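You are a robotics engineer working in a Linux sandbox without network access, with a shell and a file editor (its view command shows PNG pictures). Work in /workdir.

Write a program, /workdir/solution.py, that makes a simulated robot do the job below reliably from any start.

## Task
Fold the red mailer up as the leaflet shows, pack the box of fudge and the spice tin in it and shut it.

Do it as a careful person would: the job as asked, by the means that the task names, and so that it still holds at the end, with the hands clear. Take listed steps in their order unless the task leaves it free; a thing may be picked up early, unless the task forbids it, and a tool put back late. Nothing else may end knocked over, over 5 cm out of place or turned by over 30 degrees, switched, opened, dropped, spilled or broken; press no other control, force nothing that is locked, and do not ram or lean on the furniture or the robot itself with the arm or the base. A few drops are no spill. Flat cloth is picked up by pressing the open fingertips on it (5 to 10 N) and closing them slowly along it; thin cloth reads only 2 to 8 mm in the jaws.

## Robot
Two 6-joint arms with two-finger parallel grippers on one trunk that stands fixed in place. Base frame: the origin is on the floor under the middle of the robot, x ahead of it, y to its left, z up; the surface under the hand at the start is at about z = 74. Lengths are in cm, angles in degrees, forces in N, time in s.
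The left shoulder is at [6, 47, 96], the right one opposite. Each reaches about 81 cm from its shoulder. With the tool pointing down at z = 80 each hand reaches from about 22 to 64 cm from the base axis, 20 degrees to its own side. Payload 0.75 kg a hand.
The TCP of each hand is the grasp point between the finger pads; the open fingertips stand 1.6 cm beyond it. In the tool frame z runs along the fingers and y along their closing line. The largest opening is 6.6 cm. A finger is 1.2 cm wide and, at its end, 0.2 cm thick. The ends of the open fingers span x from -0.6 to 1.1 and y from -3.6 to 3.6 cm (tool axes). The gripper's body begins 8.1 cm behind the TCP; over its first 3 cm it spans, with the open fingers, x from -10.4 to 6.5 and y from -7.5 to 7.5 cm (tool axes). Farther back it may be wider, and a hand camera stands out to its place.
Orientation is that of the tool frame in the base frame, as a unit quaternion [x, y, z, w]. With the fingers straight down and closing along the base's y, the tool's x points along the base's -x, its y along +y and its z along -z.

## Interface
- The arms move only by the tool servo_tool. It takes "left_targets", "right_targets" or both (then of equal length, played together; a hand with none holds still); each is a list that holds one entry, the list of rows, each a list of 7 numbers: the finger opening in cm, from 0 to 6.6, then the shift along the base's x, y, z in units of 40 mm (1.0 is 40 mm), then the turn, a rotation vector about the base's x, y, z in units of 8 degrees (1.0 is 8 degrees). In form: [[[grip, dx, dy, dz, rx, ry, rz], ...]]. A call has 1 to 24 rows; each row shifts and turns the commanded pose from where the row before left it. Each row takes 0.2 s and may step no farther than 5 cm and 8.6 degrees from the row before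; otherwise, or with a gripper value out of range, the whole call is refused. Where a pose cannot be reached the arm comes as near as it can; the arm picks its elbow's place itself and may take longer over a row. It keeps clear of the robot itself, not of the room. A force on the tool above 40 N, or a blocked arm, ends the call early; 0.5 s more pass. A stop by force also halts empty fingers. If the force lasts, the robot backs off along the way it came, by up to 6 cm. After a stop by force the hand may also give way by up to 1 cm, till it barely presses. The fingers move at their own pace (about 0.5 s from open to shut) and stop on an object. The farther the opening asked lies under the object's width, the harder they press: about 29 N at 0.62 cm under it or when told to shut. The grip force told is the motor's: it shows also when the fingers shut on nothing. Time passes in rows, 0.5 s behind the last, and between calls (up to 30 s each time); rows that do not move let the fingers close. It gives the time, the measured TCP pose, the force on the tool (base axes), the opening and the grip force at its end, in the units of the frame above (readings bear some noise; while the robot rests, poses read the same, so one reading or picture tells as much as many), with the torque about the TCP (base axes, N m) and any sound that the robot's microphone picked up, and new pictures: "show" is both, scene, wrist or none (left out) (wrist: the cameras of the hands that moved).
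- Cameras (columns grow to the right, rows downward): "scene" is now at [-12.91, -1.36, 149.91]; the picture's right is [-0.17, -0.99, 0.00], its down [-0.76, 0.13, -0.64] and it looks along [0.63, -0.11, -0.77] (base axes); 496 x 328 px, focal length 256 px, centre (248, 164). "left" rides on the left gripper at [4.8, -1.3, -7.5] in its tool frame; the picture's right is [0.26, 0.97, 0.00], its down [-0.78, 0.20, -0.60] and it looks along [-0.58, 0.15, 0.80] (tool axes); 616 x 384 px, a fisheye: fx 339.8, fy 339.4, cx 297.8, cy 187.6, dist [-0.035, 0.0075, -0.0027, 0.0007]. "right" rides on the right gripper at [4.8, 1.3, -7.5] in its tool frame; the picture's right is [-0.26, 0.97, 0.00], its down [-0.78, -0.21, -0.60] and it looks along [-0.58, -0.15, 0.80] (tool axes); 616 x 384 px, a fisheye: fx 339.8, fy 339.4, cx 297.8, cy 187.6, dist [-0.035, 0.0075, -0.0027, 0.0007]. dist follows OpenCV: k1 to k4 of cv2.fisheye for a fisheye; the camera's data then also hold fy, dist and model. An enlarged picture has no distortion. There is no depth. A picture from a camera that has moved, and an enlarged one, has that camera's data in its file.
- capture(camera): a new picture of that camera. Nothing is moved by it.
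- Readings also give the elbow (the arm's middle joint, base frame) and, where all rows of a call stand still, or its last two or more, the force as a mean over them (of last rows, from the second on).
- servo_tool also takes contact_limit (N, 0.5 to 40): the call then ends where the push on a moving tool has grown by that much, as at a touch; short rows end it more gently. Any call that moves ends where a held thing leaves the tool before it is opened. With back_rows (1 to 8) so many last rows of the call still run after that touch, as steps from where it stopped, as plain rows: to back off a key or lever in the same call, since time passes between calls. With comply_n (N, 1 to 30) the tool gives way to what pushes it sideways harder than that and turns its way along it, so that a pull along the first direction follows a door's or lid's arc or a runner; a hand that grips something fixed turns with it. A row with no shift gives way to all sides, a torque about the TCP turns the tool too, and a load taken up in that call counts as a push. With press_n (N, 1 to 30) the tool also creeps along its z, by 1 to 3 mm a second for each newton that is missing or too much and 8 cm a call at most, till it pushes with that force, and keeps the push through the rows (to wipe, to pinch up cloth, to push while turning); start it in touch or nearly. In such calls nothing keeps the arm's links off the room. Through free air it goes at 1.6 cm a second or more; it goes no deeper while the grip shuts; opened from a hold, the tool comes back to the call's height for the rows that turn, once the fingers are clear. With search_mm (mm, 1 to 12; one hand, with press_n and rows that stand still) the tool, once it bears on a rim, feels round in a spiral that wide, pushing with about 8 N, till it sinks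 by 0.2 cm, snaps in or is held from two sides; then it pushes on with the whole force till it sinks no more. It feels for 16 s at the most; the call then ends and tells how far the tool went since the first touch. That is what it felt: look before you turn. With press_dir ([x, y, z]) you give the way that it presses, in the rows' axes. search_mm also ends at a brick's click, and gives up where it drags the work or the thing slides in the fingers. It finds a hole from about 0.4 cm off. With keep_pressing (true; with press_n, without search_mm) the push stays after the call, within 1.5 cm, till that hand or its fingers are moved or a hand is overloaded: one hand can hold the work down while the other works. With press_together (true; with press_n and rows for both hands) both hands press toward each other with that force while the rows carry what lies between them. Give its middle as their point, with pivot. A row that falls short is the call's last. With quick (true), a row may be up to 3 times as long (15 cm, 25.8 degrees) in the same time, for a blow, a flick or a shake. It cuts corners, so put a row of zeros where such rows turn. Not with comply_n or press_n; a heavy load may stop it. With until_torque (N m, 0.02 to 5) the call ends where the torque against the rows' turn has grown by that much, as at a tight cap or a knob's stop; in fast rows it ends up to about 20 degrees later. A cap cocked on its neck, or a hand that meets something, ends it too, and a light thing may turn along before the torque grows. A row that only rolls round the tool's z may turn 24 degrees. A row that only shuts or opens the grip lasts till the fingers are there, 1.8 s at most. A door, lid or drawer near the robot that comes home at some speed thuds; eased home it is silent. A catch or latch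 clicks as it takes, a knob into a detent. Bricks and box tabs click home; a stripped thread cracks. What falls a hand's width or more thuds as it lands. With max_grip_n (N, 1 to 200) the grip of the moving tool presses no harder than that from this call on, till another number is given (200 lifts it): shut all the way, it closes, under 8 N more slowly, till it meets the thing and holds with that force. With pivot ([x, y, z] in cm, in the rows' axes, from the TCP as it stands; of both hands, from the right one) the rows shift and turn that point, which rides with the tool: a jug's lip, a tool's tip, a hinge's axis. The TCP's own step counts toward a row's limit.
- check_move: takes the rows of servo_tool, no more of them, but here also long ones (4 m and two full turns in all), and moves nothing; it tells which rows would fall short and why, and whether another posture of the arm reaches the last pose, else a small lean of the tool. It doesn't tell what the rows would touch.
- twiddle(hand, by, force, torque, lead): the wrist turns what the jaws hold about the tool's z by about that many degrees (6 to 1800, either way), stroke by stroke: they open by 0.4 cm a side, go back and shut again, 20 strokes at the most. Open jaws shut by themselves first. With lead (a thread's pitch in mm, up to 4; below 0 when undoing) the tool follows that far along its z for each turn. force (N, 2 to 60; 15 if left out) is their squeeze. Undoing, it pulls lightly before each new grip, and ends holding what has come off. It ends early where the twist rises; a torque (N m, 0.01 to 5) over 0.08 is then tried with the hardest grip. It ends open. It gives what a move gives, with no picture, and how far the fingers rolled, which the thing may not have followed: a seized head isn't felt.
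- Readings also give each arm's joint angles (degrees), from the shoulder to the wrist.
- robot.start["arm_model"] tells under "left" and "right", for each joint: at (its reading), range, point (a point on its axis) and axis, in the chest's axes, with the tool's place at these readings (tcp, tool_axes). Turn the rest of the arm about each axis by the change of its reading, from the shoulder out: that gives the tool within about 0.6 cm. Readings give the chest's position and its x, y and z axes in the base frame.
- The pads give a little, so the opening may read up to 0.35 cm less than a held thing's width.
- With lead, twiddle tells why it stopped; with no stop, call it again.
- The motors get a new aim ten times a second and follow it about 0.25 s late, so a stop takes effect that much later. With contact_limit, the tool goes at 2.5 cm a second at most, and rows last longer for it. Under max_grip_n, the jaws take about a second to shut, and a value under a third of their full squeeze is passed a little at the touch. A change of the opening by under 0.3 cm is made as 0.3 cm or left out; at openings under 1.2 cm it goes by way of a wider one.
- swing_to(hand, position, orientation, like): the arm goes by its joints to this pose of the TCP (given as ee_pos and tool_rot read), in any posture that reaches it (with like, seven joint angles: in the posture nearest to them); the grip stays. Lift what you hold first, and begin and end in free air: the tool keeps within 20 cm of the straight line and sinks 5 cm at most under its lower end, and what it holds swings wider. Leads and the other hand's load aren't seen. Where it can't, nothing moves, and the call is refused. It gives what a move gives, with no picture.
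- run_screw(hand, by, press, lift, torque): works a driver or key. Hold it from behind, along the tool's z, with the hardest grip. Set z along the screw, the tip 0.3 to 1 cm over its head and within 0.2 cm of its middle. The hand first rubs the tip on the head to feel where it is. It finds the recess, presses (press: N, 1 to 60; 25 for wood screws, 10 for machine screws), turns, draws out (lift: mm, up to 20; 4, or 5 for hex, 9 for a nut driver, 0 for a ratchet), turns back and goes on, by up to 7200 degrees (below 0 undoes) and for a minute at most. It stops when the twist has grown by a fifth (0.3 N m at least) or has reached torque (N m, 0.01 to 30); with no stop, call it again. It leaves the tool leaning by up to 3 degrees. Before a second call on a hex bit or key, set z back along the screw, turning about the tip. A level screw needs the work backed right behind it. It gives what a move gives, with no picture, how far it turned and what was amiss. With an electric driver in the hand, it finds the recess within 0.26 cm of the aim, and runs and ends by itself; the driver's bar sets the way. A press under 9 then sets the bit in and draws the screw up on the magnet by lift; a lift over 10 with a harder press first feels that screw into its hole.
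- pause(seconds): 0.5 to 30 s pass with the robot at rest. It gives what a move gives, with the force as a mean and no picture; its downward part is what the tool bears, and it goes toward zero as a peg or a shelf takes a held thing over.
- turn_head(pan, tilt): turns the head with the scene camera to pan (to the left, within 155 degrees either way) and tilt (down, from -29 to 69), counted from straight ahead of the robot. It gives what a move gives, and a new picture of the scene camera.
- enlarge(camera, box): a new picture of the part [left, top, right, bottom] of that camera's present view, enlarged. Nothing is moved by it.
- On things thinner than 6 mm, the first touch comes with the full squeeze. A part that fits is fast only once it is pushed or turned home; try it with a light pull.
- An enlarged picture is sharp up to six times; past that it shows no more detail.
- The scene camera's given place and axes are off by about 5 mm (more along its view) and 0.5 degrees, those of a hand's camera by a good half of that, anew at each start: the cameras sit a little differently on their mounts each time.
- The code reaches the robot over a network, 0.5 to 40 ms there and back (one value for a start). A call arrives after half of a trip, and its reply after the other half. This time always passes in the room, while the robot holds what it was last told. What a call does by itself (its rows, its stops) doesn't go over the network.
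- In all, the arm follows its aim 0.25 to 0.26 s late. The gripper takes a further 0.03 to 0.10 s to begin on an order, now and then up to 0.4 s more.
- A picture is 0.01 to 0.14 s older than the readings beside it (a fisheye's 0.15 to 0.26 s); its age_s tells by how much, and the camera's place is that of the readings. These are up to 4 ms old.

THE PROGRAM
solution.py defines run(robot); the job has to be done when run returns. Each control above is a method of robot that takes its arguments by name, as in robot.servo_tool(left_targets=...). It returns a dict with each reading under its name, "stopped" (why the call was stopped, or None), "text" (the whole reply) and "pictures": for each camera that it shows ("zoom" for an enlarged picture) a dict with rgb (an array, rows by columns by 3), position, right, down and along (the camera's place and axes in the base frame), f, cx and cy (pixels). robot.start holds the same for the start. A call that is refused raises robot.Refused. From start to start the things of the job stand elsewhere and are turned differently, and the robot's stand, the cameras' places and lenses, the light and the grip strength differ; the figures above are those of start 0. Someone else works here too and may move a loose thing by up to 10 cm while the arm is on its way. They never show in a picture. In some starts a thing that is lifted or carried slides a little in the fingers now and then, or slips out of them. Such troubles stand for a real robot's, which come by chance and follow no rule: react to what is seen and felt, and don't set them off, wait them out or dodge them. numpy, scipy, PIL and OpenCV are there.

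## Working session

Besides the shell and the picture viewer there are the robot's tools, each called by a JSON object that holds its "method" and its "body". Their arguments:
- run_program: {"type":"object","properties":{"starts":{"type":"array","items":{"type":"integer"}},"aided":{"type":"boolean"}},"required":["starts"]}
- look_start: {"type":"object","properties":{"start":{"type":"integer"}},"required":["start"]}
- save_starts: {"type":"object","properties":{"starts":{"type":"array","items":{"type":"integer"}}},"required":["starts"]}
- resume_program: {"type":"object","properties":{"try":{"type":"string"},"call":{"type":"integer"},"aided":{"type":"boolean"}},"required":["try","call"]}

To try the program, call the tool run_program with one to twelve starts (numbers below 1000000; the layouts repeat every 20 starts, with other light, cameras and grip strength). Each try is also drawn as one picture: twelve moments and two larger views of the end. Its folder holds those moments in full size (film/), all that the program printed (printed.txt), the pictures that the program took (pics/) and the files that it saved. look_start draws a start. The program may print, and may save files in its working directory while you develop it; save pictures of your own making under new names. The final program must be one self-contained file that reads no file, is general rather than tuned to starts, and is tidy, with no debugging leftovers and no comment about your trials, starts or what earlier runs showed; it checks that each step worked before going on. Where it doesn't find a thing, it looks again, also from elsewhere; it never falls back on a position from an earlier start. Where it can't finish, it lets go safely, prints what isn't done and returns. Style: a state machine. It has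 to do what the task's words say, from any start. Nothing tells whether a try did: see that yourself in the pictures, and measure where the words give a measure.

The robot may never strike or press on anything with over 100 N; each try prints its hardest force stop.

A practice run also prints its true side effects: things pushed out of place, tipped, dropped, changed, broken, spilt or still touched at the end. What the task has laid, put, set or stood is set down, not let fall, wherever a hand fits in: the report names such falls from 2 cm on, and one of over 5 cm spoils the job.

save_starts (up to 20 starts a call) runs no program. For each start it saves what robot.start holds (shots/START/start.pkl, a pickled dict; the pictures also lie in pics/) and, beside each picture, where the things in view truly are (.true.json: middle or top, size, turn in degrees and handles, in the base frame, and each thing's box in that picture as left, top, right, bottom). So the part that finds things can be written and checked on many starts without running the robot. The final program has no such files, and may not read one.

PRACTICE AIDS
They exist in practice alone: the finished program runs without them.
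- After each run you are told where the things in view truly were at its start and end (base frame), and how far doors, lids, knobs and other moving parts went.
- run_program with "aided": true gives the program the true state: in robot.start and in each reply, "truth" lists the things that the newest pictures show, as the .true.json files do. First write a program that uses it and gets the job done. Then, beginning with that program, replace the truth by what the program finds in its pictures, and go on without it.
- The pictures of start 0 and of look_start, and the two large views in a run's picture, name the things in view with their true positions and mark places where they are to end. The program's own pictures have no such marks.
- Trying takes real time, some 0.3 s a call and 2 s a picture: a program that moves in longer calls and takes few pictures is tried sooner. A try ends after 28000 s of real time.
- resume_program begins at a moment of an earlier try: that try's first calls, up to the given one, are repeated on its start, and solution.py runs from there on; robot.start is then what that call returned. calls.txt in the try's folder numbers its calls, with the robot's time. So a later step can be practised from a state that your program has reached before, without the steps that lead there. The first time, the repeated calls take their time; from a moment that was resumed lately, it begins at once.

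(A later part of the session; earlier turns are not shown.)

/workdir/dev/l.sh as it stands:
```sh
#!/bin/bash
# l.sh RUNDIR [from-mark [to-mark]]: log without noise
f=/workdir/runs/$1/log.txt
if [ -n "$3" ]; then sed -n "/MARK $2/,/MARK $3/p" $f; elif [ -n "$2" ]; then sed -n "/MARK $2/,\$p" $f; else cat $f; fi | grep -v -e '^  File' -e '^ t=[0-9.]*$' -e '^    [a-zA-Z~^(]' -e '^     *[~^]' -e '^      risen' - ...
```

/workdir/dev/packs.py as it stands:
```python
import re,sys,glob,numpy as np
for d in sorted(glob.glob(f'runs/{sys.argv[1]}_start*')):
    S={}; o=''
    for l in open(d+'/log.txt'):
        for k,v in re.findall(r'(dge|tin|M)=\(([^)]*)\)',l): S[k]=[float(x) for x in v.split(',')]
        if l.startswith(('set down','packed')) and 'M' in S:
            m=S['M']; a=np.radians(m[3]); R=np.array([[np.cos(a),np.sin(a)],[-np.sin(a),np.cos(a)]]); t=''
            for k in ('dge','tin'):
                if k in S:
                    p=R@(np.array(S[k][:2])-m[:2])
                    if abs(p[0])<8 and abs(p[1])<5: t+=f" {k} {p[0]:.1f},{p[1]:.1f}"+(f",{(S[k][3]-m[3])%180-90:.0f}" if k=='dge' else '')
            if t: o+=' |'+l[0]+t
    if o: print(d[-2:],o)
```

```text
truly, parts that move: red mailer back wall turns from 90 (shut) to 0 (open) degrees: -0 at the start, -0 to 91.2 on the way, 91 at the end; red mailer left back ear turns from 90 (shut) to 0 (open) degrees: 0 at the start, 0 to 164.9 on the way, 89.5 at the end; red mailer left outer wall turns from 90 (shut) to 0 (open) degrees: -0 at the start, -0 to 90.4 on the way, 89.6 at the end; red mailer front wall turns from 90 (shut) to 0 (open) degrees: -0 at the start, -0 to 145.1 on the way, 89.3 at the end; red mailer lid turns from 90 (shut) to 0 (open) degrees: -0 at the start, -0.6 to 91.5 on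 the way, 91.5 at the end; red mailer right back ear turns from 90 (shut) to 0 (open) degrees: 0 at the start, 0 to 164 on the way, 89.5 at the end; red mailer right outer wall turns from 90 (shut) to 0 (open) degrees: -0 at the start, -4.4 to 90.5 on the way, 89.6 at the end; red mailer left wall top turns from 90 (shut) to 0 (open) degrees: 0 at the start, -0.6 to 95.6 on the way, 82.2 at the end

start 100: the program ran to its end; ended at 1095 s after 658 calls; force stops 1, the hardest at 44 N; side effects: none; picture: runs/050_start100/film.png
truly, at the start (base frame, cm): red mailer middle [37.1, 13.8, 74.1], turned -60.0 degrees; box of fudge middle [46.4, -17.6, 74.9], turned 20.0 degrees; red mailer inside top [37.4, 14.0, 74.3], turned -60.0 degrees; spice tin middle [61.3, -19.2, 74.9], turned -130.0 degrees; red mailer left outer wall middle [31.1, 24.3, 74.1], turned to -0.0 degrees (shut 90.0, open 0.0); red mailer back wall middle [44.6, 18.1, 74.1], turned to -0.0 degrees (shut 90.0, open 0.0); red mailer left back ear middle [39.0, 27.4, 74.1], turned to 0.0 degrees (shut 90.0, open 0.0); red mailer left wall top middle [29.3, 27.4, 74.1], turned to 0.0 degrees (shut 90.0, open 0.0); red mailer front wall middle [29.6, 9.5, 74.1], turned to 0.0 degrees (shut 90.0, open 0.0); red mailer left front ear middle [24.3, 19.0, 74.1], turned to -0.0 degrees (shut 90.0, open 0.0); red mailer left inner wall middle [27.5, 30.4, 74.1], turned to 0.0 degrees (shut 90.0, open 0.0); red mailer left lid wing middle [46.9, 31.0, 74.1], turned to 0.0 degrees (shut 90.0, open 0.0); red mailer lid middle [51.9, 22.3, 74.1], turned to -0.0 degrees (shut 90.0, open 0.0); red mailer right back ear middle [49.9, 8.5, 74.1], turned to 0.0 degrees (shut 90.0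, open 0.0); red mailer right outer wall middle [43.1, 3.3, 74.1], turned to -0.0 degrees (shut 90.0, open 0.0); red mailer right front ear middle [35.1, 0.1, 74.1], turned to -0.0 degrees (shut 90.0, open 0.0)
truly, at the end (base frame, cm): red mailer middle [34.9, 0.2, 74.1], turned -91.0 degrees; box of fudge middle [35.1, 4.2, 75.2], turned -2.0 degrees; red mailer inside top [35.3, 0.2, 74.3], turned -91.0 degrees; red mailer right wall top middle [34.8, -8.3, 80.7], turned to 80.8 degrees (shut 90.0, open 0.0); red mailer right outer wall middle [34.8, -8.6, 77.4], turned to 89.6 degrees (shut 90.0, open 0.0); red mailer right inner wall middle [34.8, -7.9, 77.6], turned to 98.5 degrees (shut 90.0, open 0.0); red mailer right lid wing middle [35.0, -6.9, 78.1], turned to 103.2 degrees (shut 90.0, open 0.0); red mailer right back ear middle [37.8, -8.3, 77.2], turned to 89.5 degrees (shut 90.0, open 0.0); red mailer lid middle [34.9, 0.2, 80.4], turned to 91.5 degrees (shut 90.0, open 0.0); red mailer left wall top middle [35.0, 8.7, 80.7], turned to 81.3 degrees (shut 90.0, open 0.0); red mailer front wall middle [29.4, 0.3, 77.4], turned to 89.3 degrees (shut 90.0, open 0.0); red mailer tuck flap middle [29.7, 0.3, 77.3], turned to 88.1 degrees (shut 90.0, open 0.0); red mailer left outer wall middle [35.0, 9.1, 77.4], turned to 89.6 degrees (shut 90.0, open 0.0); red mailer left inner wall middle [35.0, 8.4, 77.6], turned to 98.0 degrees (shut 90.0, open 0.0); red mailer back wall middle [40.2, 0.2, 77.4], turned to 91.0 degrees (shut 90.0, open 0.0); red mailer left lid wing middle [35.1, 7.8, 78.0], turned to 91.7 degrees (shut 90.0, open 0.0)
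truly, parts that move: red mailer left outer wall turns from 90 (shut) to 0 (open) degrees: -0 at the start, -0.6 to 90.6 on the way, 89.6 at the end; red mailer back wall turns from 90 (shut) to 0 (open) degrees: -0 at the start, -0 to 91.2 on the way, 91 at the end; red mailer left back ear turns from 90 (shut) to 0 (open) degrees: 0 at the start, 0 to 168.9 on the way, 89.5 at the end; red mailer left wall top turns from 90 (shut) to 0 (open) degrees: 0 at the start, -1.1 to 92.6 on the way, 81.3 at the end; red mailer front wall turns from 90 (shut) to 0 (open) degrees: 0 at the start, 0 to 146.3 on the way, 89.3 at the end; red mailer left front ear turns from 90 (shut) to 0 (open) degrees: -0 at the start, -27.5 to 172 on the way, 89.5 at the end; red mailer left inner wall turns from 90 (shut) to 0 (open) degrees: 0 at the start, 0 to 102.9 on the way, 98 at the end; red mailer left lid wing turns from 90 (shut) to 0 (open) degrees: 0 at the start, -0.5 to 172 on the way, 91.7 at the end
```

```bash
cd /workdir; for s in 101 102 106 107 111 112 114 117 105 110 104 100; do echo "== $s"; grep -e ^Trouble -e "^   at " -e "^Not done" -e "^The mailer" runs/050_start$s/log.txt | cut -c1-170; done; python3 dev/packs.py 050 | cut -c1-200
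```

```text
== 101
Trouble at 'find the mailer and the goods': a move fell short.
   at _survey2 > survey > calibrate > travel > follow
Trouble at 'find the mailer and the goods': a move fell short.
   at _survey2 > survey > calibrate > travel > follow
Trouble at 'find the mailer and the goods': a move fell short.
   at _survey2 > survey > calibrate > travel > follow
Trouble at 'find the mailer and the goods': a move fell short.
   at _survey2 > survey > calibrate > travel > follow
Not done: find the mailer and the goods, and all that follows.
== 102
Trouble at 'fold the right wall': something is in the way of the right fingertips.
   at right_side > roll_side > touch
Trouble while letting go: stopped in row 6 (right hand): the arm was blocked; the commanded pose is now the measured one.
Trouble at 'fold the right wall': stopped in row 5 (left hand): the force on the tool passed its limit at 40 N (the readings are from after the stop); the commanded pose 
   at right_side > make_room > withdraw > travel > follow > follow
Trouble while letting go: lost sight of the mailer.
Trouble at 'fold the right wall': the left hand missed the left wall.
   at right_side > check_pinch
Trouble while letting go: lost sight of the mailer.
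Trouble at 'fold the right wall': the left hand missed the left wall.
   at right_side > check_pinch
Trouble while letting go: lost sight of the mailer.
Not done: fold the right wall, and all that follows.
== 106
The mailer is folded, packed and shut.
== 107
Trouble at 'fold the wings and the flap in and shut the lid': the left hand missed the wing.
   at shut_lid > fold_wing > check_pinch
Trouble at 'fold the wings and the flap in and shut the lid': the right hand missed the wing.
   at shut_lid > fold_wing > check_pinch
Trouble at 'fold the wings and the flap in and shut the lid': the left hand missed the wing.
   at shut_lid > fold_wing > check_pinch
Trouble at 'fold the wings and the flap in and shut the lid': the left hand missed the wing.
   at shut_lid > fold_wing > check_pinch
Not done: fold the wings and the flap in and shut the lid, and all that follows.
== 111
Trouble at 'fold the wings and the flap in and shut the lid': something keeps the lid from going down.
   at shut_lid > lower_lid > tuck_flap
Trouble at 'fold the wings and the flap in and shut the lid': cannot reach the box to move it.
   at shut_lid > bring > move_box
Trouble at 'fold the wings and the flap in and shut the lid': cannot reach the box to move it.
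   at shut_lid > bring > move_box
Trouble at 'fold the wings and the flap in and shut the lid': cannot reach the box to move it.
   at shut_lid > bring > move_box
Not done: fold the wings and the flap in and shut the lid, and all that follows.
== 112
The mailer is folded, packed and shut.
== 114
The mailer is folded, packed and shut.
== 117
The mailer is folded, packed and shut.
== 105
Trouble at 'set the goods aside': stopped in row 2 (left hand): the held thing left the tool; the commanded pose is now the measured one.
   at clear_table > make_room > shift > lay_down > bear > follow
Trouble at 'fold the wings and the flap in and shut the lid': a way is out of the left hand's reach.
   at shut_lid > fold_flap > line > follow
Trouble at 'fold the wings and the flap in and shut the lid': stopped in row 5 (left hand): the force on the tool passed its limit at 46 N (the readings are from after th
   at shut_lid > bring > move_box > come_down > follow
Trouble at 'fold the wings and the flap in and shut the lid': stopped in row 3 (left hand): the force on the tool passed its limit at 45 N (the readings are from after th
   at shut_lid > lower_lid > tuck_flap > insist > follow
Trouble at 'press the lid home': the lid did not stay down.
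   at press_home
Trouble at 'press the lid home': the lid did not stay down.
   at press_home
Trouble at 'press the lid home': the lid did not stay down.
   at press_home
Trouble at 'press the lid home': the lid did not stay down.
   at press_home
Not done: press the lid home, and all that follows.
== 110
The mailer is folded, packed and shut.
== 104
The mailer is folded, packed and shut.
== 100
Trouble at 'pack the fudge and the tin': the box of fudge is not where it was.
   at pack_goods > pack > pick > sight_from
The mailer is folded, packed and shut.
00  |s dge -2.9,0.4,1 |p dge -3.2,0.3,0 |s dge -3.4,0.3,-1 tin 2.8,0.6 |p dge -3.9,0.3,-1 tin 3.4,0.6
04  |s dge -3.1,0.4,0 |p dge -3.6,0.4,-1 |s dge -3.6,0.3,-1 tin 2.7,0.5 |p dge -3.7,0.2,-1 tin 3.3,0.5
05  |s dge -2.7,0.3,0 |p dge -3.2,0.2,-1 |s dge -3.3,0.3,-2 tin 3.2,0.2 |p dge -3.8,0.2,-2 tin 3.2,0.2
06  |s dge -3.1,0.4,0 |p dge -3.2,0.4,-1 |s dge -3.4,0.3,-1 tin 3.2,0.4 |p dge -3.8,0.3,-2 tin 3.1,0.4
07  |s dge -3.2,0.4,0 |p dge -3.5,0.3,-1 |s dge -3.7,0.2,-1 tin 2.8,0.3 |p dge -4.0,0.2,-1 tin 3.2,0.2
10  |s dge -2.8,0.3,0 |p dge -3.2,0.3,-1 |s dge -3.3,0.3,-1 tin 3.2,0.5 |p dge -3.8,0.3,-2 tin 3.3,0.5
11  |s dge -3.6,0.3,1 |p dge -3.4,0.2,2 |s dge -3.8,0.2,1 tin 2.6,0.3 |p dge -4.0,0.3,1 tin 3.2,0.3
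12  |s dge -3.5,0.4,0 |p dge -3.6,0.3,0 |s dge -3.8,0.4,0 tin 2.7,0.6 |p dge -4.0,0.3,0 tin 3.4,0.5
14  |s dge -2.8,0.3,0 |p dge -3.0,0.3,0 |s dge -3.3,0.3,-2 tin 3.1,0.3 |p dge -3.6,0.2,-2 tin 3.2,0.2
17  |s dge -2.8,0.3,0 |p dge -3.0,0.2,-1 |s dge -3.2,0.3,-1 tin 3.4,0.5 |p dge -3.8,0.2,-3 tin 3.2,0.5
```

```bash
cd /workdir; cut -c1-220 runs/050_start101/log.txt | head -40; cat runs/050_start101/calls.txt | cut -c1-200 | head -20; cat src/e_eyes.py
```

```text
   [servo_tool t=12.9 rows=18] l tips=[22.07 35.48 83.24] F=[ 0.6 -0.2  1.5] g=6.59 r tips=[21.92 10.16 83.91] F=[-1.3 -4.7  0.1] g=6.59 
      >> left hand out of reach, approached as far as the arm can: row 16 (row 16: the arm would meet the robot's body; short by 0.6 cm and 6.0 degrees)
Trouble at 'find the mailer and the goods': a move fell short.
   at _survey2 > survey > calibrate > travel > follow
trouble t=12.9 | l (22.07 35.48 9.24) e(0.00 0.00 0.00) F(1 -0 2) g6.59 | r (21.92 10.16 9.91) e(0.00 0.00 0.00) F(-1 -5 0) g6.59 || dge=(49.4, -10.3, 74.9, 63.0, 0) || tin=(46.8, 4.1, 74.9, -146.0, 0) || M=(23.4, 22.7, 
   [servo_tool t=32.5 rows=18] l tips=[21.99 35.45 83.31] F=[-0.1  0.9  2. ] g=6.59 r tips=[21.81 10.16 83.99] F=[-0.9 -5.3  0.3] g=6.59 
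      >> left hand out of reach, approached as far as the arm can: row 16 (row 16: the arm would meet the robot's body; short by 0.6 cm and 6.0 degrees)
Trouble at 'find the mailer and the goods': a move fell short.
   at _survey2 > survey > calibrate > travel > follow
trouble t=32.5 | r (21.81 10.16 9.99) e(0.00 0.00 0.00) F(-1 -5 0) g6.59
   [servo_tool t=51.8 rows=18] l tips=[22.06 36.39 83.2 ] F=[0.6 0.9 2.6] g=6.59 r tips=[21.97 10.65 84.02] F=[-1.4 -5.  -0.3] g=6.59 
      >> left hand out of reach, approached as far as the arm can: row 15 (row 15: the arm would meet the robot's body; short by 0.5 cm and 5.0 degrees)
Trouble at 'find the mailer and the goods': a move fell short.
   at _survey2 > survey > calibrate > travel > follow
trouble t=51.8 | l (22.06 36.39 9.20) e(0.00 0.00 0.00) F(1 1 3) g6.59 | r (21.97 10.65 10.02) e(0.00 0.00 0.00) F(-1 -5 -0) g6.59
   [servo_tool t=71.3 rows=18] l tips=[22.04 35.45 83.26] F=[0.5 0.7 1.5] g=6.59 r tips=[21.91 10.14 83.98] F=[-0.9 -5.4 -0.6] g=6.59 
      >> left hand out of reach, approached as far as the arm can: row 16 (row 16: the arm would meet the robot's body; short by 0.6 cm and 6.0 degrees)
Trouble at 'find the mailer and the goods': a move fell short.
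   at _survey2 > survey > calibrate > travel > follow
trouble t=71.3 | l (22.04 35.45 9.26) e(0.00 0.00 0.00) F(0 1 2) g6.59 | r (21.91 10.14 9.98) e(0.00 0.00 0.00) F(-1 -5 -1) g6.59
Not done: find the mailer and the goods, and all that follows.
END t 78.0 calls 44 wall 192
1 1.1 s turn_head
2 4.0 s servo_tool
3 6.9 s servo_tool
4 9.1 s servo_tool
5 12.9 s servo_tool
6 14.2 s servo_tool
7 15.3 s servo_tool
8 16.4 s servo_tool
9 17.7 s servo_tool
10 18.6 s servo_tool
11 19.6 s servo_tool
12 20.6 s turn_head
13 23.6 s servo_tool
14 26.6 s servo_tool
15 28.7 s servo_tool
16 32.5 s servo_tool
17 33.9 s servo_tool
18 34.9 s servo_tool
19 35.8 s servo_tool
20 37.2 s servo_tool


Fit = namedtuple("Fit", "mailer shifts counts mismatch")


class Eyes:
    """The cameras, with their errors taken out."""

    def __init__(self, rig):
        self.rig = rig
        self.head = None
        self.shift = np.zeros(6)
        self.gains = dict.fromkeys(("scene", *HANDS), 1.0)

    def turn_head(self, pan, tilt):
        self.head, self.shift = smoothed(self.rig.call("turn_head", pan=pan, tilt=tilt)["pictures"]["scene"]), np.zeros(6)
        return self.head

    def scene(self):
        return shifted(smoothed(self.rig.call("capture", camera="scene")["pictures"]["scene"], self.gains["scene"]), self.shift)

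    def zoom(self, centre, radius):
        """An enlarged picture round a point."""
        camera, (rows, columns) = shifted(self.head, self.shift), self.head["rgb"].shape[:2]
        x, y = project(camera, centre)
        r = camera["f"] * radius / ((centre - camera["position"]) @ camera["along"])
        box = [max(0, x - 1.5 * r), max(0, y - r), min(columns, x + 1.5 * r), min(rows, y + r)]
        picture = self.rig.call("enlarge", camera="scene", box=[int(round(b)) for b in box])["pictures"]["zoom"]
        return shifted(smoothed(picture, self.gains["scene"]), self.shift)

    def hand(self, hand):
        picture = smoothed(self.rig.call("capture", camera=hand)["pictures"][hand], self.gains[hand])
        return self.rig[hand].camera(picture, self.rig[hand].q)

    def calibrate(self, blank, aside):
        """Look at the flat blank from several sides with both hands, which end at the poses `aside`; returns where it lies."""
        rig, centre = self.rig, blank.at(0, 2)
        self.shift, self.gains, views = np.zeros(6), dict.fromkeys(self.gains, 1.0), []
        for roll, inward, ahead, height in ((0, 0, 0, 90), (55, 0, 10, 86), (55, 25, -10, 88), (-35, 10, -15, 85), (-35, -15, 15, 89)):
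            goals = {}
            for hand in HANDS:
                s = -MIRROR[hand]
                R = rot_x(-s * inward) @ rot_y(ahead) @ rot_z(-s * roll) @ tool_frame(-UP, [0, 1, 0])
                p = np.array([centre[0] - 1 - 3 * (roll < 0), centre[1] + s * (16 if roll > 0 else 12), height])
                for _ in range(30):
                    if rig[hand].can_reach([(p, R, OPEN)], 6):
                        break
                    p = p + unit((np.array([36, 26 * s, height]) - p))
                goals[hand] = (p, R, OPEN)
            rig.travel(goals, settle=2, show="wrist")
            views += [(hand, rig[hand].q.copy(), smoothed(rig.reply["pictures"][hand])) for hand in HANDS]
        rig.travel(aside)
        views.append(("scene", None, self.zoom(blank.at(0, 7), 24)))
        blank, self.shift, good = calibrate(rig, views, blank)
        print("   calibration", good)  # dev
        if min(good["left"], good["right"]) < 3 or not good["scene"]:
            raise Trouble("could not calibrate the cameras on the blank")
        for name in self.gains:
            gains = [table_gains(picture if name == "scene" else rig[name].camera(picture, q), blank) for own, q, picture in views if own == name]
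            self.gains[name] = np.median([g for g in gains if g is not None] or [np.ones(3)], 0)
        return blank

    def fit_mailer(self, mailer, views, slack, loose):
        """Fit the mailer to a new enlarged picture and some hands' views; returns what `track` does, and the mismatch."""
        cameras = [self.zoom(mailer.at(0, 5, 2), 20), *views]
        for name, doubt in loose.items():
            if doubt > 6:
                mailer = scan(mailer, cameras, name, 2.5 * doubt)
        doubts = [[0.03] * 6] + [[0.2] * 3 + [0.15] * 3] * len(views)
        mailer, shifts, counts = track(mailer, cameras, doubts, slack, {name: min(doubt, 6) for name, doubt in loose.items()})
        return Fit(mailer, shifts, counts, mismatch(mailer, cameras[0]))

    def follow_mailer(self, mailer, hands, slack, loose):
        """Where the mailer is now; each hand that looks also corrects its own place."""
        views = [self.hand(hand) for hand in hands]
        fit = self.fit_mailer(mailer, views, slack, loose)
        for turn in (42, 180):
            if fit.counts[0] < 95 or fit.mismatch > 0.12:
                print("   poor fit", fit.counts, f1(fit.mismatch, 2))  # dev
                found = find_mailer(self.scene(), mailer, turn)
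                if found:
                    fit = max(fit, self.fit_mailer(found, views, 1.5, loose), key=lambda fit: fit.counts[0])
        self.last = fit[1:]  # dev
        if fit.counts[0] < 55:
            raise Trouble("lost sight of the mailer")
        for hand, view, shift, count in zip(hands, views, fit.shifts[1:], fit.counts[1:]):
            arm = self.rig[hand]
            if count >= 25:
                arm.base = arm.base + shift[:3] + np.cross(np.radians(shift[3:]), arm.tips - view["position"])
        return fit.mailer
```

```bash
cd /workdir; sed -n 60,248p src/b_arms.py
```

```text
    @property
    def tips(self):
        p, R, _ = self.pose
        return p + R @ TIP

    @property
    def target(self):
        """Where the tool was last meant to go."""
        return *self.place(self.goal), self.grip

    def learn(self):
        """With the hand in free air: note the offset between commands and the motors' aim."""
        p, R = forward(self.hand, self.q - self.lag - sag(self.hand, self.q))
        self.offset = (p - self.sent[0], self.sent[1].T @ R)

    def halt(self, grip):
        """After a stop, the motors aim at where the arm stands."""
        self.goal, self.grip = self.q.copy(), grip
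        self.lag = np.clip(-sag(self.hand, self.q), -STICTION, STICTION)
        self.learn()

    def rest(self, until):
        """Standing joints creep toward their aim."""
        eased = self.lag * np.exp(-CREEP * max(0.0, until - self.time))
        self.goal = self.goal + eased - self.lag
        self.lag, self.time = eased, until

    def solve(self, p, R):
        q = self.joints(p, R)
        if joint_margin(q) < -2:
            raise Trouble(f"the {self.hand} hand cannot reach {np.round(p, 1)}")
        return q

    def can_reach(self, poses, margin=2.0):
        """Whether the joints and the robot's own body let the hand get to all these poses."""
        for p, R, opening in poses:
            q = self.joints(p, R)
            if joint_margin(q) < margin or platform_gap((*forward(self.hand, q), opening)) < BODY_MARGIN:
                return False
        return True

    def joint_way(self, pose, start=None, step=4.0, turn=7.0):
        """Poses on the way there by the joints."""
        a, b = self.goal if start is None else self.solve(*start[:2]), self.solve(*pose[:2])
        probe = [self.place(a + (b - a) * k / 8) for k in range(9)]
        n = 8 * max(max(np.linalg.norm(y[0] - x[0]) / step, np.linalg.norm(to_rotvec(y[1] @ x[1].T)) / turn)
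                    for x, y in zip(probe, probe[1:]))
        n = max(1, int(np.ceil(max(n, np.abs(b - a).max() / 12))))
        return [(*self.place(a + (b - a) * k / n), pose[2]) for k in range(1, n + 1)]

    def aims(self, poses):
        """Commanded poses that lead the joints by their friction; the first only takes up the slack."""
        joints = [self.solve(*pose[:2]) for pose in poses]
        out = []
        for k, q in enumerate(joints):
            step = q - self.goal
            self.lag = np.where(np.abs(step) > 0.02, -np.sign(step) * STICTION, self.lag)
            for aim in ([self.goal, q] if k == 0 else [q]):
                p, R = forward(self.hand, aim - self.lag - sag(self.hand, aim))
                out.append((p - self.offset[0], R @ self.offset[1].T))
            self.goal = q
        return out


class Rig:
    """Both arms and the cameras."""

    def __init__(self, robot):
        self.robot = robot
        self.reply, self.time = robot.start, robot.start["t"]
        self.arms = {hand: Arm(hand, robot.start) for hand in HANDS}
        self.clicks, self.pushes = 0, {}

    def __getitem__(self, hand):
        return self.arms[hand]

    def call(self, tool, **arguments):
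        self.reply = getattr(self.robot, tool)(**arguments)
        self.pushes = {hand: push for hand, push in self.pushes.items() if hand + "_targets" not in arguments}
        self.clicks += sum(line.count("click") for line in self.reply["text"].split("\n") if line.startswith("heard"))
        if "left_ee_pos" in self.reply:
            self.time = self.reply["t"]
            for arm in self.arms.values():
                arm.read(self.reply)
        return self.reply

    def hindrance(self, ways):
        """Why the hands cannot follow some ways, or None."""
        for hand, way in ways.items():
            if min(joint_margin(self[hand].joints(*pose[:2])) for pose in way) < -2:
                return f"a way is out of the {hand} hand's reach"
        limit = min(-0.2, hands_gap(self["left"].pose, self["right"].pose) - 0.2)
        for k in range(max(map(len, ways.values()))):
            if hands_gap(*[ways[hand][min(k, len(ways[hand]) - 1)] if hand in ways else self[hand].pose for hand in HANDS]) < limit:
                return "the hands would meet"
        return None

    def follow(self, ways, free=False, settle=0, carrying=False, **options):
        """Lead the hands through lists of true poses (p, R, opening), one pose a row.

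        free says that the hands end in free air. Returns why the motion was stopped, or None.
        """
        count = max(map(len, ways.values()))
        ways = {hand: list(way) + [way[-1]] * (count - len(way) + settle) for hand, way in ways.items()}
        if self.hindrance(ways):
            raise Trouble(self.hindrance(ways))
        aims, grips, rows, steps = {}, {}, {hand: [] for hand in ways}, []
        for hand, way in ways.items():
            self[hand].rest(self.time)
            aims[hand], grips[hand] = self[hand].aims(way), [self[hand].grip] + [pose[2] for pose in way]
        for k in range(count + settle + 1):
            parts = max(steps_between(self[h].sent, aims[h][k], ROW_SHIFT, ROW_TURN) for h in ways)
            steps += [k] * parts
            for hand in ways:
                arm, (p, R) = self[hand], aims[hand][k]
                row = [grips[hand][k], *((p - arm.sent[0]) / 4 / parts), *(to_rotvec(R @ arm.sent[1].T) / 8 / parts)]
                rows[hand] += [[float(x) for x in row]] * parts
                arm.sent, arm.grip = (p, R), grips[hand][k]
        size, show = int(np.ceil(len(steps) / np.ceil(len(steps) / 24))), options.pop("show", None)
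        for first in range(0, len(steps), size):
            batch = {hand + "_targets": [rows[hand][first:first + size]] for hand in ways}
            if show and first + size >= len(steps):
                batch["show"] = show
            reply = self.call("servo_tool", **batch, **options)
            stopped = reply["stopped"] or ("a move fell short" if "out of reach" in reply["text"] else None)
            if stopped:
                row = re.search(r"row (\d+)", stopped)
                done = steps[min(first + (int(row[1]) - 1 if row else 0), len(steps) - 1)]
                for hand in ways:
                    self[hand].halt(grips[hand][done])
                if "held thing" in stopped and not carrying:
                    done = min(max(1, done - 1), count + settle - 1)
                    return self.follow({hand: way[done:] for hand, way in ways.items()}, free, **options) if done else None
                if "contact_limit" not in options:
                    raise Trouble(stopped)
                break
        for hand in ways:
            arm = self[hand]
            arm.time = self.time
            if free or options.get("press_n"):
                arm.goal = arm.q.copy()
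                arm.learn()
        return self.reply["stopped"]

    def line(self, hand, *poses, step=1.0, turn=6.0, **options):
        """Straight lines from pose to pose."""
        return self.follow({hand: through([self[hand].target, *poses], step, turn)}, **options)

    def insist(self, hand, pose, lead):
        """Lead a loaded hand farther until it truly is at a pose; returns by how much its command then leads."""
        for _ in range(3):
            lag = pose[0] - self[hand].pose[0]
            if np.linalg.norm(lag) < 0.15 or np.linalg.norm(lead) > 1.2:
                break
            lead = lead + 0.8 * lag
            self.follow({hand: [moved(pose, lead)]}, settle=1)
        return lead

    def travel(self, goals, **options):
        """Through free air by the joints."""
        return self.follow({hand: self[hand].joint_way(pose) for hand, pose in goals.items()}, free=True, **options)

    def press(self, hand, force, direction=-UP, rows=6, **options):
        """Creep along a direction until the hand pushes with this force."""
        arm = self[hand]
        self.call("servo_tool", **{hand + "_targets": [[[float(arm.grip)] + [0.0] * 6] * rows]},
                  press_n=force, press_dir=[float(x) for x in direction], **options)
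        arm.goal, arm.time = arm.q.copy(), self.time
        arm.learn()
        if options.get("keep_pressing"):
            self.pushes[hand] = force, direction
        return self.reply["stopped"]

    def renew_pushes(self):
        """An overload of one hand also ends the other hand's lasting push."""
        for hand, (force, direction) in self.pushes.items():
            self.press(hand, 0.6 * force, direction)
            self.press(hand, force, direction, keep_pressing=True)

    def nudge(self, hand, shift):
        """Move a hand's command by a small step, whatever holds the hand back; says whether that went without an overload."""
        arm = self[hand]
        rows = [[float(x) for x in (arm.grip, *(shift / 8), 0, 0, 0)]] * 2
        stopped = self.call("servo_tool", **{hand + "_targets": [rows]})["stopped"]
        arm.sent, arm.goal, arm.time = (arm.sent[0] + shift, arm.sent[1]), arm.q.copy(), self.time
        if stopped:
            arm.halt(arm.grip)
            self.renew_pushes()
        return not stopped
```

```bash
cd /workdir; grep -n "####" runs/050_start102/log.txt | cut -c1-100; W=260 dev/l.sh 050_start102 right_side | head -60
```

```text
7:#### MARK clear_table t 28.6 call 15 wall 62 cpu 4 (41.9 14.6 -65.9)
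27:#### MARK front_wall t 102.0 call 62 wall 237 cpu 7 (41.9 14.6 -65.8)
80:#### MARK front_ears t 251.1 call 153 wall 698 cpu 9 (39.1 6.9 -70.7)
93:#### MARK back_ears t 302.8 call 187 wall 857 cpu 10 (35.8 4.1 -89.9)
150:#### MARK left_side t 428.8 call 282 wall 1252 cpu 11 (35.8 4.3 -89.5)
204:#### MARK right_side t 624.4 call 395 wall 1946 cpu 14 (35.4 3.9 -80.2)
246:#### MARK right_side t 738.6 call 460 wall 2347 cpu 15 (35.3 3.9 -81.1)
258:#### MARK right_side t 759.7 call 476 wall 2422 cpu 17 (35.3 3.9 -81.1)
267:#### MARK right_side t 801.2 call 500 wall 2565 cpu 19 (35.3 3.9 -81.1)
#### MARK right_side t 624.4 call 395 wall 1946 cpu 14 (35.4 3.9 -80.2)
clamped t=645.3 | l (33.37 12.37 0.12) F(-3 5 20) g0.82 | r (30.97 -21.92 20.10) F(1 1 -2) g2.40 || M=(35.6, 4.1, 74.2, -81, 0) | back 89.4 | top L 81.1
   look r 35.38 3.84 -80.9 moved 0.00 -0.08 -0.6 n=[220, 42] (-0.10 0.13 0.07) ERR -0.22 -0.26 0.1 
lifted t=672.7 | r (37.76 -13.78 5.31) F(-1 -9 3) g4.74 || M=(35.5, 4.1, 74.1, -81, 0) | inner R 35.1 | top R 12.4
   look r 35.35 3.85 -81.1 moved -0.03 0.01 -0.2 n=[219, 35] (0.02 -0.04 0.12) ERR -0.25 -0.25 -0.1 inner R 12/12.7 || M=(35.6, 4.1, 74.2, -81, 0) | inner R 12.7 | top R -0.3
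lifted t=687.1 | r (37.59 -13.81 3.84) F(-0 -3 -0) g4.67 || M=(35.5, 4, 74.1, -81, 0) | inner R 34.0 | top R 11.9
upright t=694.2 | r (35.52 -0.13 11.75) F(-2 -6 1) g4.60 || M=(35.6, 4, 74.2, -81, 0) | inner R 27.0 | outer R 90.4 | top R 9.5
raised t=700.9 | r (35.74 -1.86 9.28) F(-2 -5 1) g5.96 || M=(35.6, 4, 74.1, -81, 0) | inner R 16.8 | top R 3.7
top folded t=711.0 | l (33.47 12.28 0.09) F(-3 6 21) g0.82 | r (35.71 -0.31 7.07) F(1 1 8) g5.87 || M=(35.7, 4, 74.1, -81, 0) | back ear R 90.8 | front ear R 89.8 | inner R 30.8 | top R 99.6
side raised t=714.7 | r (36.39 -6.99 16.12) F(-0 1 -2) g5.92 || M=(35.7, 4, 74.2, -81, 0) | front 88.1 | inner R 15.4 | top R 57.4
down t=727.7 | r (36.66 -3.04 1.61) F(-0 -5 6) g4.05 || M=(35.7, 4, 74.1, -80, 0) | back ear R 90.0 | inner R 49.3 | top R 99.5
Trouble at 'fold the right wall': something is in the way of the right fingertips.
   at right_side > roll_side > touch
trouble t=732.9 | r (36.64 -2.99 1.49) F(-0 -6 6) g4.08 || M=(35.7, 4, 74.1, -81, 0)
      >> stopped in row 6 (right hand): the arm was blocked; the commanded pose is now the measured one
Trouble while letting go: stopped in row 6 (right hand): the arm was blocked; the commanded pose is now the measured one.
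#### MARK right_side t 738.6 call 460 wall 2347 cpu 15 (35.3 3.9 -81.1)
      >> stopped in row 5 (left hand): the force on the tool passed its limit at 40 N (the readings are from after the stop); the commanded pose is now the measured one
Trouble at 'fold the right wall': stopped in row 5 (left hand): the force on the tool passed its limit at 40 N (the readings are from after the stop); the commanded pose is now the measured one.
   at right_side > make_room > withdraw > travel > follow > follow
trouble t=743.2 | l (31.04 14.16 13.61) F(-1 -2 -1) g0.93 | r (31.63 -1.09 13.73) F(-2 1 0) g5.73 || M=(32.4, 5.8, 87.6, -87, 1) | back ear R 89.1 | front ear R 89.0 | inner R 104.7 | outer R 85.7 | top R 32.8
   poor fit [0] (1.00)
   poor fit [36] (0.10)
   look  35.35 3.85 -81.1 moved 0.00 0.00 0.0 n=[36] mis=0.10  ERR -1.85 33.45 170.9 back ear R 93/88.8, front ear R 93/88.8, outer R 88/-12, top R 45/42.5, inner R 18/62.2 || M=(37.2, -29.6, 84.4, 108, 94) | back 91.2 | flap 6.1 | inner L 97.9 | inner R 62.2 
Trouble while letting go: lost sight of the mailer.
#### MARK right_side t 759.7 call 476 wall 2422 cpu 17 (35.3 3.9 -81.1)
clamped t=780.5 | l (33.36 12.46 -0.15) F(-4 6 23) g0.00 | r (31.50 -21.91 20.05) F(3 1 0) g6.60 || M=(36.9, -29.6, 84.4, 108, 95) | lid 25.7
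Trouble at 'fold the right wall': the left hand missed the left wall.
   at right_side > check_pinch
trouble t=780.5
   poor fit [0] (1.00)
   poor fit [29] (0.09)
   look  35.35 3.85 -81.1 moved 0.00 0.00 0.0 n=[44]  ERR -1.95 33.55 170.9 back ear R 93/88.8, front ear R 93/88.8, outer R 88/-12.9, top R 45/43, inner R 18/62.4 || M=(37.3, -29.7, 84.6, 108, 94) | flap 5.1 | lid 23.1 | outer R -12.9
Trouble while letting go: lost sight of the mailer.
#### MARK right_side t 801.2 call 500 wall 2565 cpu 19 (35.3 3.9 -81.1)
clamped t=821.9 | l (33.50 12.80 -0.17) F(-8 9 23) g0.00 | r (31.78 -21.60 19.82) F(0 0 0) g6.60
Trouble at 'fold the right wall': the left hand missed the left wall.
   at right_side > check_pinch
trouble t=821.9
   poor fit [0] (1.00)
   poor fit [31] (0.12)
   look  35.35 3.85 -81.1 moved 0.00 0.00 0.0 n=[46]  ERR -1.65 33.55 169.9 back ear R 93/88.8, front ear R 93/88.8, outer R 88/-12.7, top R 45/43, inner R 18/62.0 || M=(37, -29.7, 84.4, 109, 95) | lid 25.6
Trouble while letting go: lost sight of the mailer.
Not done: fold the right wall, and all that follows.
END t 839.9 calls 523 wall 2699
```

```bash
cd /workdir; cat src/f_poses.py | sed -n 60,204p
```

```text
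    """
    out, R = m.axes @ [*fold.out, 0.0], frame(m, fold.lean, fold.out, fold.camera)
    along, face = out * cosd(angle) + UP * sind(angle), out * sind(angle) - UP * cosd(angle)
    point = m.at(*fold.hinge, CARD / 2) + fold.length * along + CARD / 2 * face
    if angle < 90 - np.dot(fold.lean, fold.out):
        point = point + depth * R[:, 2] + gap * out
    else:
        point = point - depth * along + gap * face
    return tips_at(point, R, fold.opening, out)


def edge_angle(m, fold):
    """How steeply the line from a crease to the free edge beyond it rises."""
    R, t = m.panel_poses()[fold.name]
    edge = R @ [*(np.array(fold.hinge) + fold.length * np.array(fold.out)), 0.0] + t - m.at(*fold.hinge, CARD / 2)
    return np.degrees(np.arctan2(edge[2], edge @ m.axes @ [*fold.out, 0.0]))


def sweep_round(crease, out, ahead, R, steps):
    """One finger sweeps a panel round its crease, from `out` through `ahead`, and pinches it flat."""
    return [tips_at(crease + a * out + b * ahead, R, opening, ahead) for a, b, opening in steps]


def ear_sweep(m, side, steps=EAR_SWEEP):
    """The sweep of a front ear, which ends pinched to the standing wall."""
    s, (U, V, _) = SIDES[side], m.axes.T
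    up, inward = UP * sind(FRONT_REST) - V * cosd(FRONT_REST), V * sind(FRONT_REST) + UP * cosd(FRONT_REST)
    R = from_rotvec((90 - FRONT_REST) * U) @ frame(m, (s * 13, 0), (0, 1), (-s, 0))
    return sweep_round(m.at(s * 8.48, -5.4, CARD / 2) + 3.0 * up, s * U, inward, R, steps)


def front_pinch(m, side):
    """Open astride the front wall, nearly shut, and shut on it."""
    return ear_sweep(m, side, ((-2.9, 1.8, 3.3), (-2.9, 0.75, 1.5), (-2.9, 0.0, SHUT)))


def back_ear_pinch(m, side, spot, lean):
    """A spot of a back ear between the fingertips; spot counts up the wall and away from it."""
    along, height = rot_z(m.angles["back"])[:2, :2] @ spot
    return tips_at(m.at(SIDES[side] * 8.48, 5.4 + along, CARD / 2 + height), frame(m, (0, lean), (1, 0), (0, -SIDES[side])))


def round_back_crease(m, pose, angle):
    hinge, turn = m.at(0, 5.4, CARD / 2), from_rotvec(angle * m.axes[:, 0])
    return hinge + turn @ (pose[0] - hinge), turn @ pose[1], pose[2]


def astride(m, side, height, opening, inward=0.0):
    """A finger on each side of the line where a side's ears stand."""
    return tips_at(m.at(SIDES[side] * (8.48 - inward), 1.5, height), frame(m, (0, -18), (1, 0), (0, 1)), opening)


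def side_frame(m, side, lean, back=-9.0):
    return frame(m, (SIDES[side] * lean, back), (1, 0), (0, 1))


def side_point(m, side, outer, top, inner, reach, gap=0.0):
    """A point on the outside of a side's inner wall, `reach` from its crease."""
    total = outer + top + inner
    links = ((6.5, outer), (0.69, outer + top), (reach, total), (CARD / 2 + gap, total - 90))
    out, height = sum(length * np.array([cosd(angle), sind(angle)]) for length, angle in links)
    return m.at(SIDES[side] * (8.83 + out), -0.5, CARD / 2 + height)


def side_push(m, side, outer, top, inner, depth, gap=0.0, opening=4.6):
    """The outer finger bears on a side's edge, or on its face once that is steep enough."""
    lean, out = np.interp(outer, [0, 60], [9, 16]), SIDES[side] * m.axes[:, 0]
    R = side_frame(m, side, lean, np.interp(outer, [0, 50], [-3, -9]))
    if outer + top + inner < 90 - lean:
        point = side_point(m, side, outer, top, inner, 6.26) + depth * R[:, 2] + gap * out
    else:
        point = side_point(m, side, outer, top, inner, 6.26 - depth, gap)
    return tips_at(point, R, opening, out)


def side_roll(m, side, outer, top, inner, reach, lean, opening=None, gap=0.0):
    """The inner finger bears on the inner wall; the other one stays on the outer wall unless an opening is given."""
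    point, out = side_point(m, side, outer, top, inner, reach, gap), SIDES[side] * m.axes[:, 0]
    opening = opening or (m.at(SIDES[side] * 9.1, 0) - point) @ out / cosd(lean)
    return tips_at(point, side_frame(m, side, lean), opening, -out)


def side_foot(m, side, opening):
    """Astride a rolled side, the outer pad at its foot."""
    return tips_at(m.at(SIDES[side] * 9.05, -0.5, 0.75), side_frame(m, side, np.interp(opening, [1.8, 4.2], [2, 5])), opening, SIDES[side] * m.axes[:, 0])


def wall_pinch(m, side, height, opening):
    """Astride a finished side wall."""
    return tips_at(m.at(SIDES[side] * 8.48, -0.5, height), side_frame(m, side, 0), opening)


def wall_top(m):
    """The fingertips on top of the right wall, clear of the lid's way."""
    return tips_at(m.at(8.65, -1.5, 6.8), frame(m, (25, 0), (1, 0), (0, 1)), 0.6)


def wing_sweep(m, side, steps):
    """The sweep of a wing, with the fingers coming nearly level from its side."""
    s, (R, t) = SIDES[side], m.panel_poses()["lid"]
    out, up, ahead = s * R[:, 0], R[:, 1], R[:, 2]
    tool = tool_frame(-out * sind(72) - up * cosd(72), ahead)
    return sweep_round(R @ [s * 7.75, 18.2, 0] + t, out, ahead, tool if tool[2, 0] < 0 else tool @ rot_z(180), steps)


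def lid_frame(m, lean):
    """Tool axes for the left hand over the lid; lean is toward the back."""
    return from_rotvec(-lean * m.axes[:, 0]) @ frame(m, (-18, 0), (0, 1), (1, 0))


def flap_sweep(m):
    """A pose beside the flap, then the sweep."""
    R, t = m.panel_poses()["lid"]
    sweep = sweep_round(R @ [FLAP_SPOT, 22.38, 0] + t, R[:, 1], R[:, 2], lid_frame(m, 0), FLAP_SWEEP)
    return [moved(sweep[0], -9 * R[:, 0]), *sweep]


def wedge(m, lid, flap=FLAP_ANGLE, slack=0.0):
    """One fingertip on the folded flap and the other on the back of the lid, or behind it by some slack."""
    poses = m.changed(angles={"lid": lid, "flap": flap}).panel_poses()
    front, ridge = (R @ [FLAP_SPOT, v, -CARD / 2] + t for (R, t), v in ((poses["flap"], 25.9), (poses["lid"], 22.38)))
    R, normal = lid_frame(m, -min(16.0, lid / 3)), poses["lid"][0][:, 2]
    return tips_at(front, R, min(OPEN, slack + abs((ridge - front) @ normal / (R[:, 1] @ normal))), -m.axes[:, 1])


def on_lid(m, lid, reach, lean, opening=OPEN):
    """The open hand with its rear fingertip on the lid."""
    R, t = m.changed(angles={"lid": lid}).panel_poses()["lid"]
    return tips_at(R @ [FLAP_SPOT, 11.9 + reach, -CARD / 2] + t, lid_frame(m, lean), opening, m.axes[:, 1])


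def lid_front(m):
    return tips_at(m.at(0, -3.6, 6.8), lid_frame(m, 5))


def grasp_at(item, pitch, opening=OPEN):
    """The pads beside an item's middle; the fisheye is on its +x side and the hand leans the other way."""
    R = hand_frame(-pitch * item.R[:, 0], item.R[:, 1], item.R[:, 0])
    return item.p - R @ PAD, R, opening


def packed(m, goods, back=0.0):
    """An item just over its place in the box, tilted so that the hand leans away from the near wall."""
    u, v, tilt = PACKED[goods]
    return Item(goods, m.at(u, v - back, CARD + goods.height / 2 + 0.4), m.axes @ rot_y(tilt) @ rot_z(90))
```

```bash
cd /workdir; for r in 048 050; do for d in runs/${r}_start*; do grep -A2 -h "^down t" $d/log.txt | grep -e "^down" -e "touch" | sed -e 's/e([^)]*)//g' -e 's/|| M=([^)]*)//' -e 's/t=[0-9.]*//' -e 's/| back ear[^|]*//g' -e 's/| front[^|]*//g' | cut -c1-130 | paste - - | cut -c1-170; done; done
```

```text
down  | l (34.46 13.09 1.21)  F(-3 5 5) g4.07  | inner L 51.8 | outer L 90.3 | top L 99.0	   touch left (-0.36)
down  | r (37.34 -1.51 1.24)  F(-1 -5 5) g4.03  | inner R 51.6 | outer R 90.3 | top R 99.4	   touch right (-0.46)
down  | l (36.69 3.69 1.19)  F(-3 6 5) g4.08 | r (45.32 -9.64 0.45)  F(-2 -3 21) g0.21  | inner L 52.1 | outer L 90.3 | top L 98.4	   touch left (-0.44)
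down  | r (39.55 -9.09 0.90)  F(-2 -2 1) g4.32  | inner R 51.3 | outer R 88.8 | top R 97.9	   touch right (-0.21)
down  | l (34.23 13.11 0.78)  F(-2 8 7) g4.02  | inner L 52.5 | outer L 89.6 | top L 98.3	   touch left (-0.16)
down  | r (36.76 -0.87 1.12)  F(-2 -5 2) g4.05  | inner R 51.7 | top R 98.9	   touch right (-0.40)
down  | l (33.87 13.10 1.30)  F(-1 3 4) g3.99  | inner L 59.7 | outer L 89.3 | top L 91.5	   touch left (-0.40)
down  | l (34.44 12.98 1.16)  F(-2 7 4) g4.08  | inner L 51.7 | outer L 90.3 | top L 98.6	   touch left (-0.49)
down  | r (37.34 3.90 1.31)  F(-1 -8 5) g4.13  | inner R 50.5 | outer R 90.4 | top R 99.4	   touch right (-0.65)
down  | l (35.33 12.75 1.25)  F(-1 5 3) g4.12  | inner L 54.7 | outer L 90.3 | top L 95.6	   touch left (-0.30)
down  | r (37.96 -1.09 1.10)  F(-2 -4 4) g4.03  | inner L 98.6 | inner R 51.6 | outer R 90.1 | top R 99.0	   touch right (-0.51)
down  | l (34.48 12.95 1.05)  F(-1 1 2) g4.22  | inner L 52.5 | top L 97.8	   touch left (-0.24)
down  | r (36.28 4.94 1.35)  F(-2 -7 5) g4.05 | inner R 50.5 | outer R 90.4 | top R 99.4	   touch right (-0.61)
down  | l (34.20 12.95 1.08)  F(-1 2 2) g4.26 | r (39.15 -1.79 0.45)  F(-4 -4 20) g0.20  | inner L 51.4 | outer L 88.9 | top L 97.	   touch left (-0.08)
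down  | r (36.39 0.19 1.35)  F(-2 -2 2) g4.23  | inner R 51.5 | top R 98.1	   touch right (-0.13)
down  | l (34.06 12.83 1.16)  F(-1 4 5) g4.02  | inner L 53.2 | outer L 90.3 | top L 97.8	   touch left (-0.27)
down  | r (34.93 5.16 1.25)  F(-2 -4 2) g4.24  | inner R 51.1 | outer R 88.9 | top R 98.1	   touch right (-0.03)
down  | l (33.69 12.57 1.18)  F(-2 3 3) g4.13  | inner L 51.3 | outer L 89.7 | top L 98.5	   touch left (-0.34)
down  | r (36.21 -1.11 1.04)  F(-3 -5 3) g4.13 | inner R 51.6 | top R 98.1	   touch right (-0.36)
down  | l (34.33 13.12 1.19)  F(-3 9 7) g4.16  | inner L 57.7 | outer L 90.5 | top L 90.8	   touch left (-0.59)
down  | r (36.01 -1.24 1.12)  F(-2 -4 2) g4.01  | inner R 53.1 | top R 98.2	   touch right (-0.34)
down  | l (34.11 10.78 1.29)  F(-2 5 5) g4.09 | r (38.50 -4.22 0.42)  F(-4 -5 22) g0.20  | inner L 51.8 | top L 98.0	   touch left (-0.42)
down  | r (36.66 -3.04 1.61)  F(-0 -5 6) g4.05  | inner R 49.3 | top R 99.5	   touch right (-0.96)
   touch right (-0.93)	
down  | l (33.98 13.30 1.15)  F(-2 5 3) g4.04  | inner L 55.9 | top L 95.1	   touch left (-0.19)
down  | r (36.85 -0.77 1.35)  F(-3 -4 3) g3.98  | inner R 49.2 | outer R 90.3 | top R 99.3	   touch right (-0.61)
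down  | l (35.08 12.98 1.16)  F(-0 6 5) g4.02  | inner L 52.3 | top L 99.0	   touch left (-0.33)
down  | r (37.21 -1.16 1.52)  F(-1 -4 3) g4.05 | inner R 51.6 | top R 99.0	   touch right (-0.84)
down  | l (33.26 11.48 0.94)  F(-4 8 6) g4.04  | inner L 63.8 | outer L 89.9 | top L 86.5	   touch left (-0.30)
down  | r (34.26 1.40 1.09)  F(-3 -6 2) g4.08  | inner R 51.8 | top R 98.3	   touch right (-0.29)
down  | l (34.42 12.99 1.31)  F(-1 7 7) g4.03  | inner L 51.3 | top L 99.1	   touch left (-0.64)
down  | r (36.35 -1.58 1.36)  F(-2 -2 3) g4.27  | inner R 53.1 | outer R 88.9 | top R 98.2	   touch right (-0.05)
down  | l (33.71 10.96 1.00)  F(-3 4 4) g4.02  | inner L 52.7 | outer L 89.6 | top L 98.5	   touch left (-0.18)
down  | r (36.26 5.33 1.24)  F(-3 -4 1) g4.30  | inner R 49.4 | outer R 90.2 | top R 99.1	   touch right (-0.04)
down  | l (37.40 5.77 1.27)  F(-2 3 2) g4.20  | inner L 50.5 | top L 98.6	   touch left (0.09)
down  | r (40.46 -6.45 1.14)  F(-4 -6 4) g4.09  | inner R 50.7 | top R 99.3	   touch right (-0.37)
down  | l (33.95 11.31 1.32)  F(-2 6 4) g4.10  | inner L 50.9 | outer L 90.3 | top L 98.7	   touch left (-0.47)
down  | r (34.31 -2.79 1.17)  F(-3 -2 2) g4.26  | inner R 51.2 | top R 98.1	   touch right (-0.14)
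down  | l (33.39 13.06 1.19)  F(-2 7 4) g4.03  | inner L 51.9 | outer L 90.4 | top L 99.0	   touch left (-0.38)
down  | r (34.89 -1.35 1.12)  F(-2 -3 2) g4.01  | inner R 53.7 | outer R 88.9 | top R 98.1	   touch right (-0.04)
down  | l (34.34 12.90 1.15)  F(-2 1 2) g4.26 | inner L 51.3 | outer L 88.9 | top L 97.8	   touch left (-0.23)
down  | r (36.62 1.32 1.14)  F(-1 -6 4) g4.16  | inner R 50.3 | outer R 90.2 | top R 99.1	   touch right (-0.58)
```

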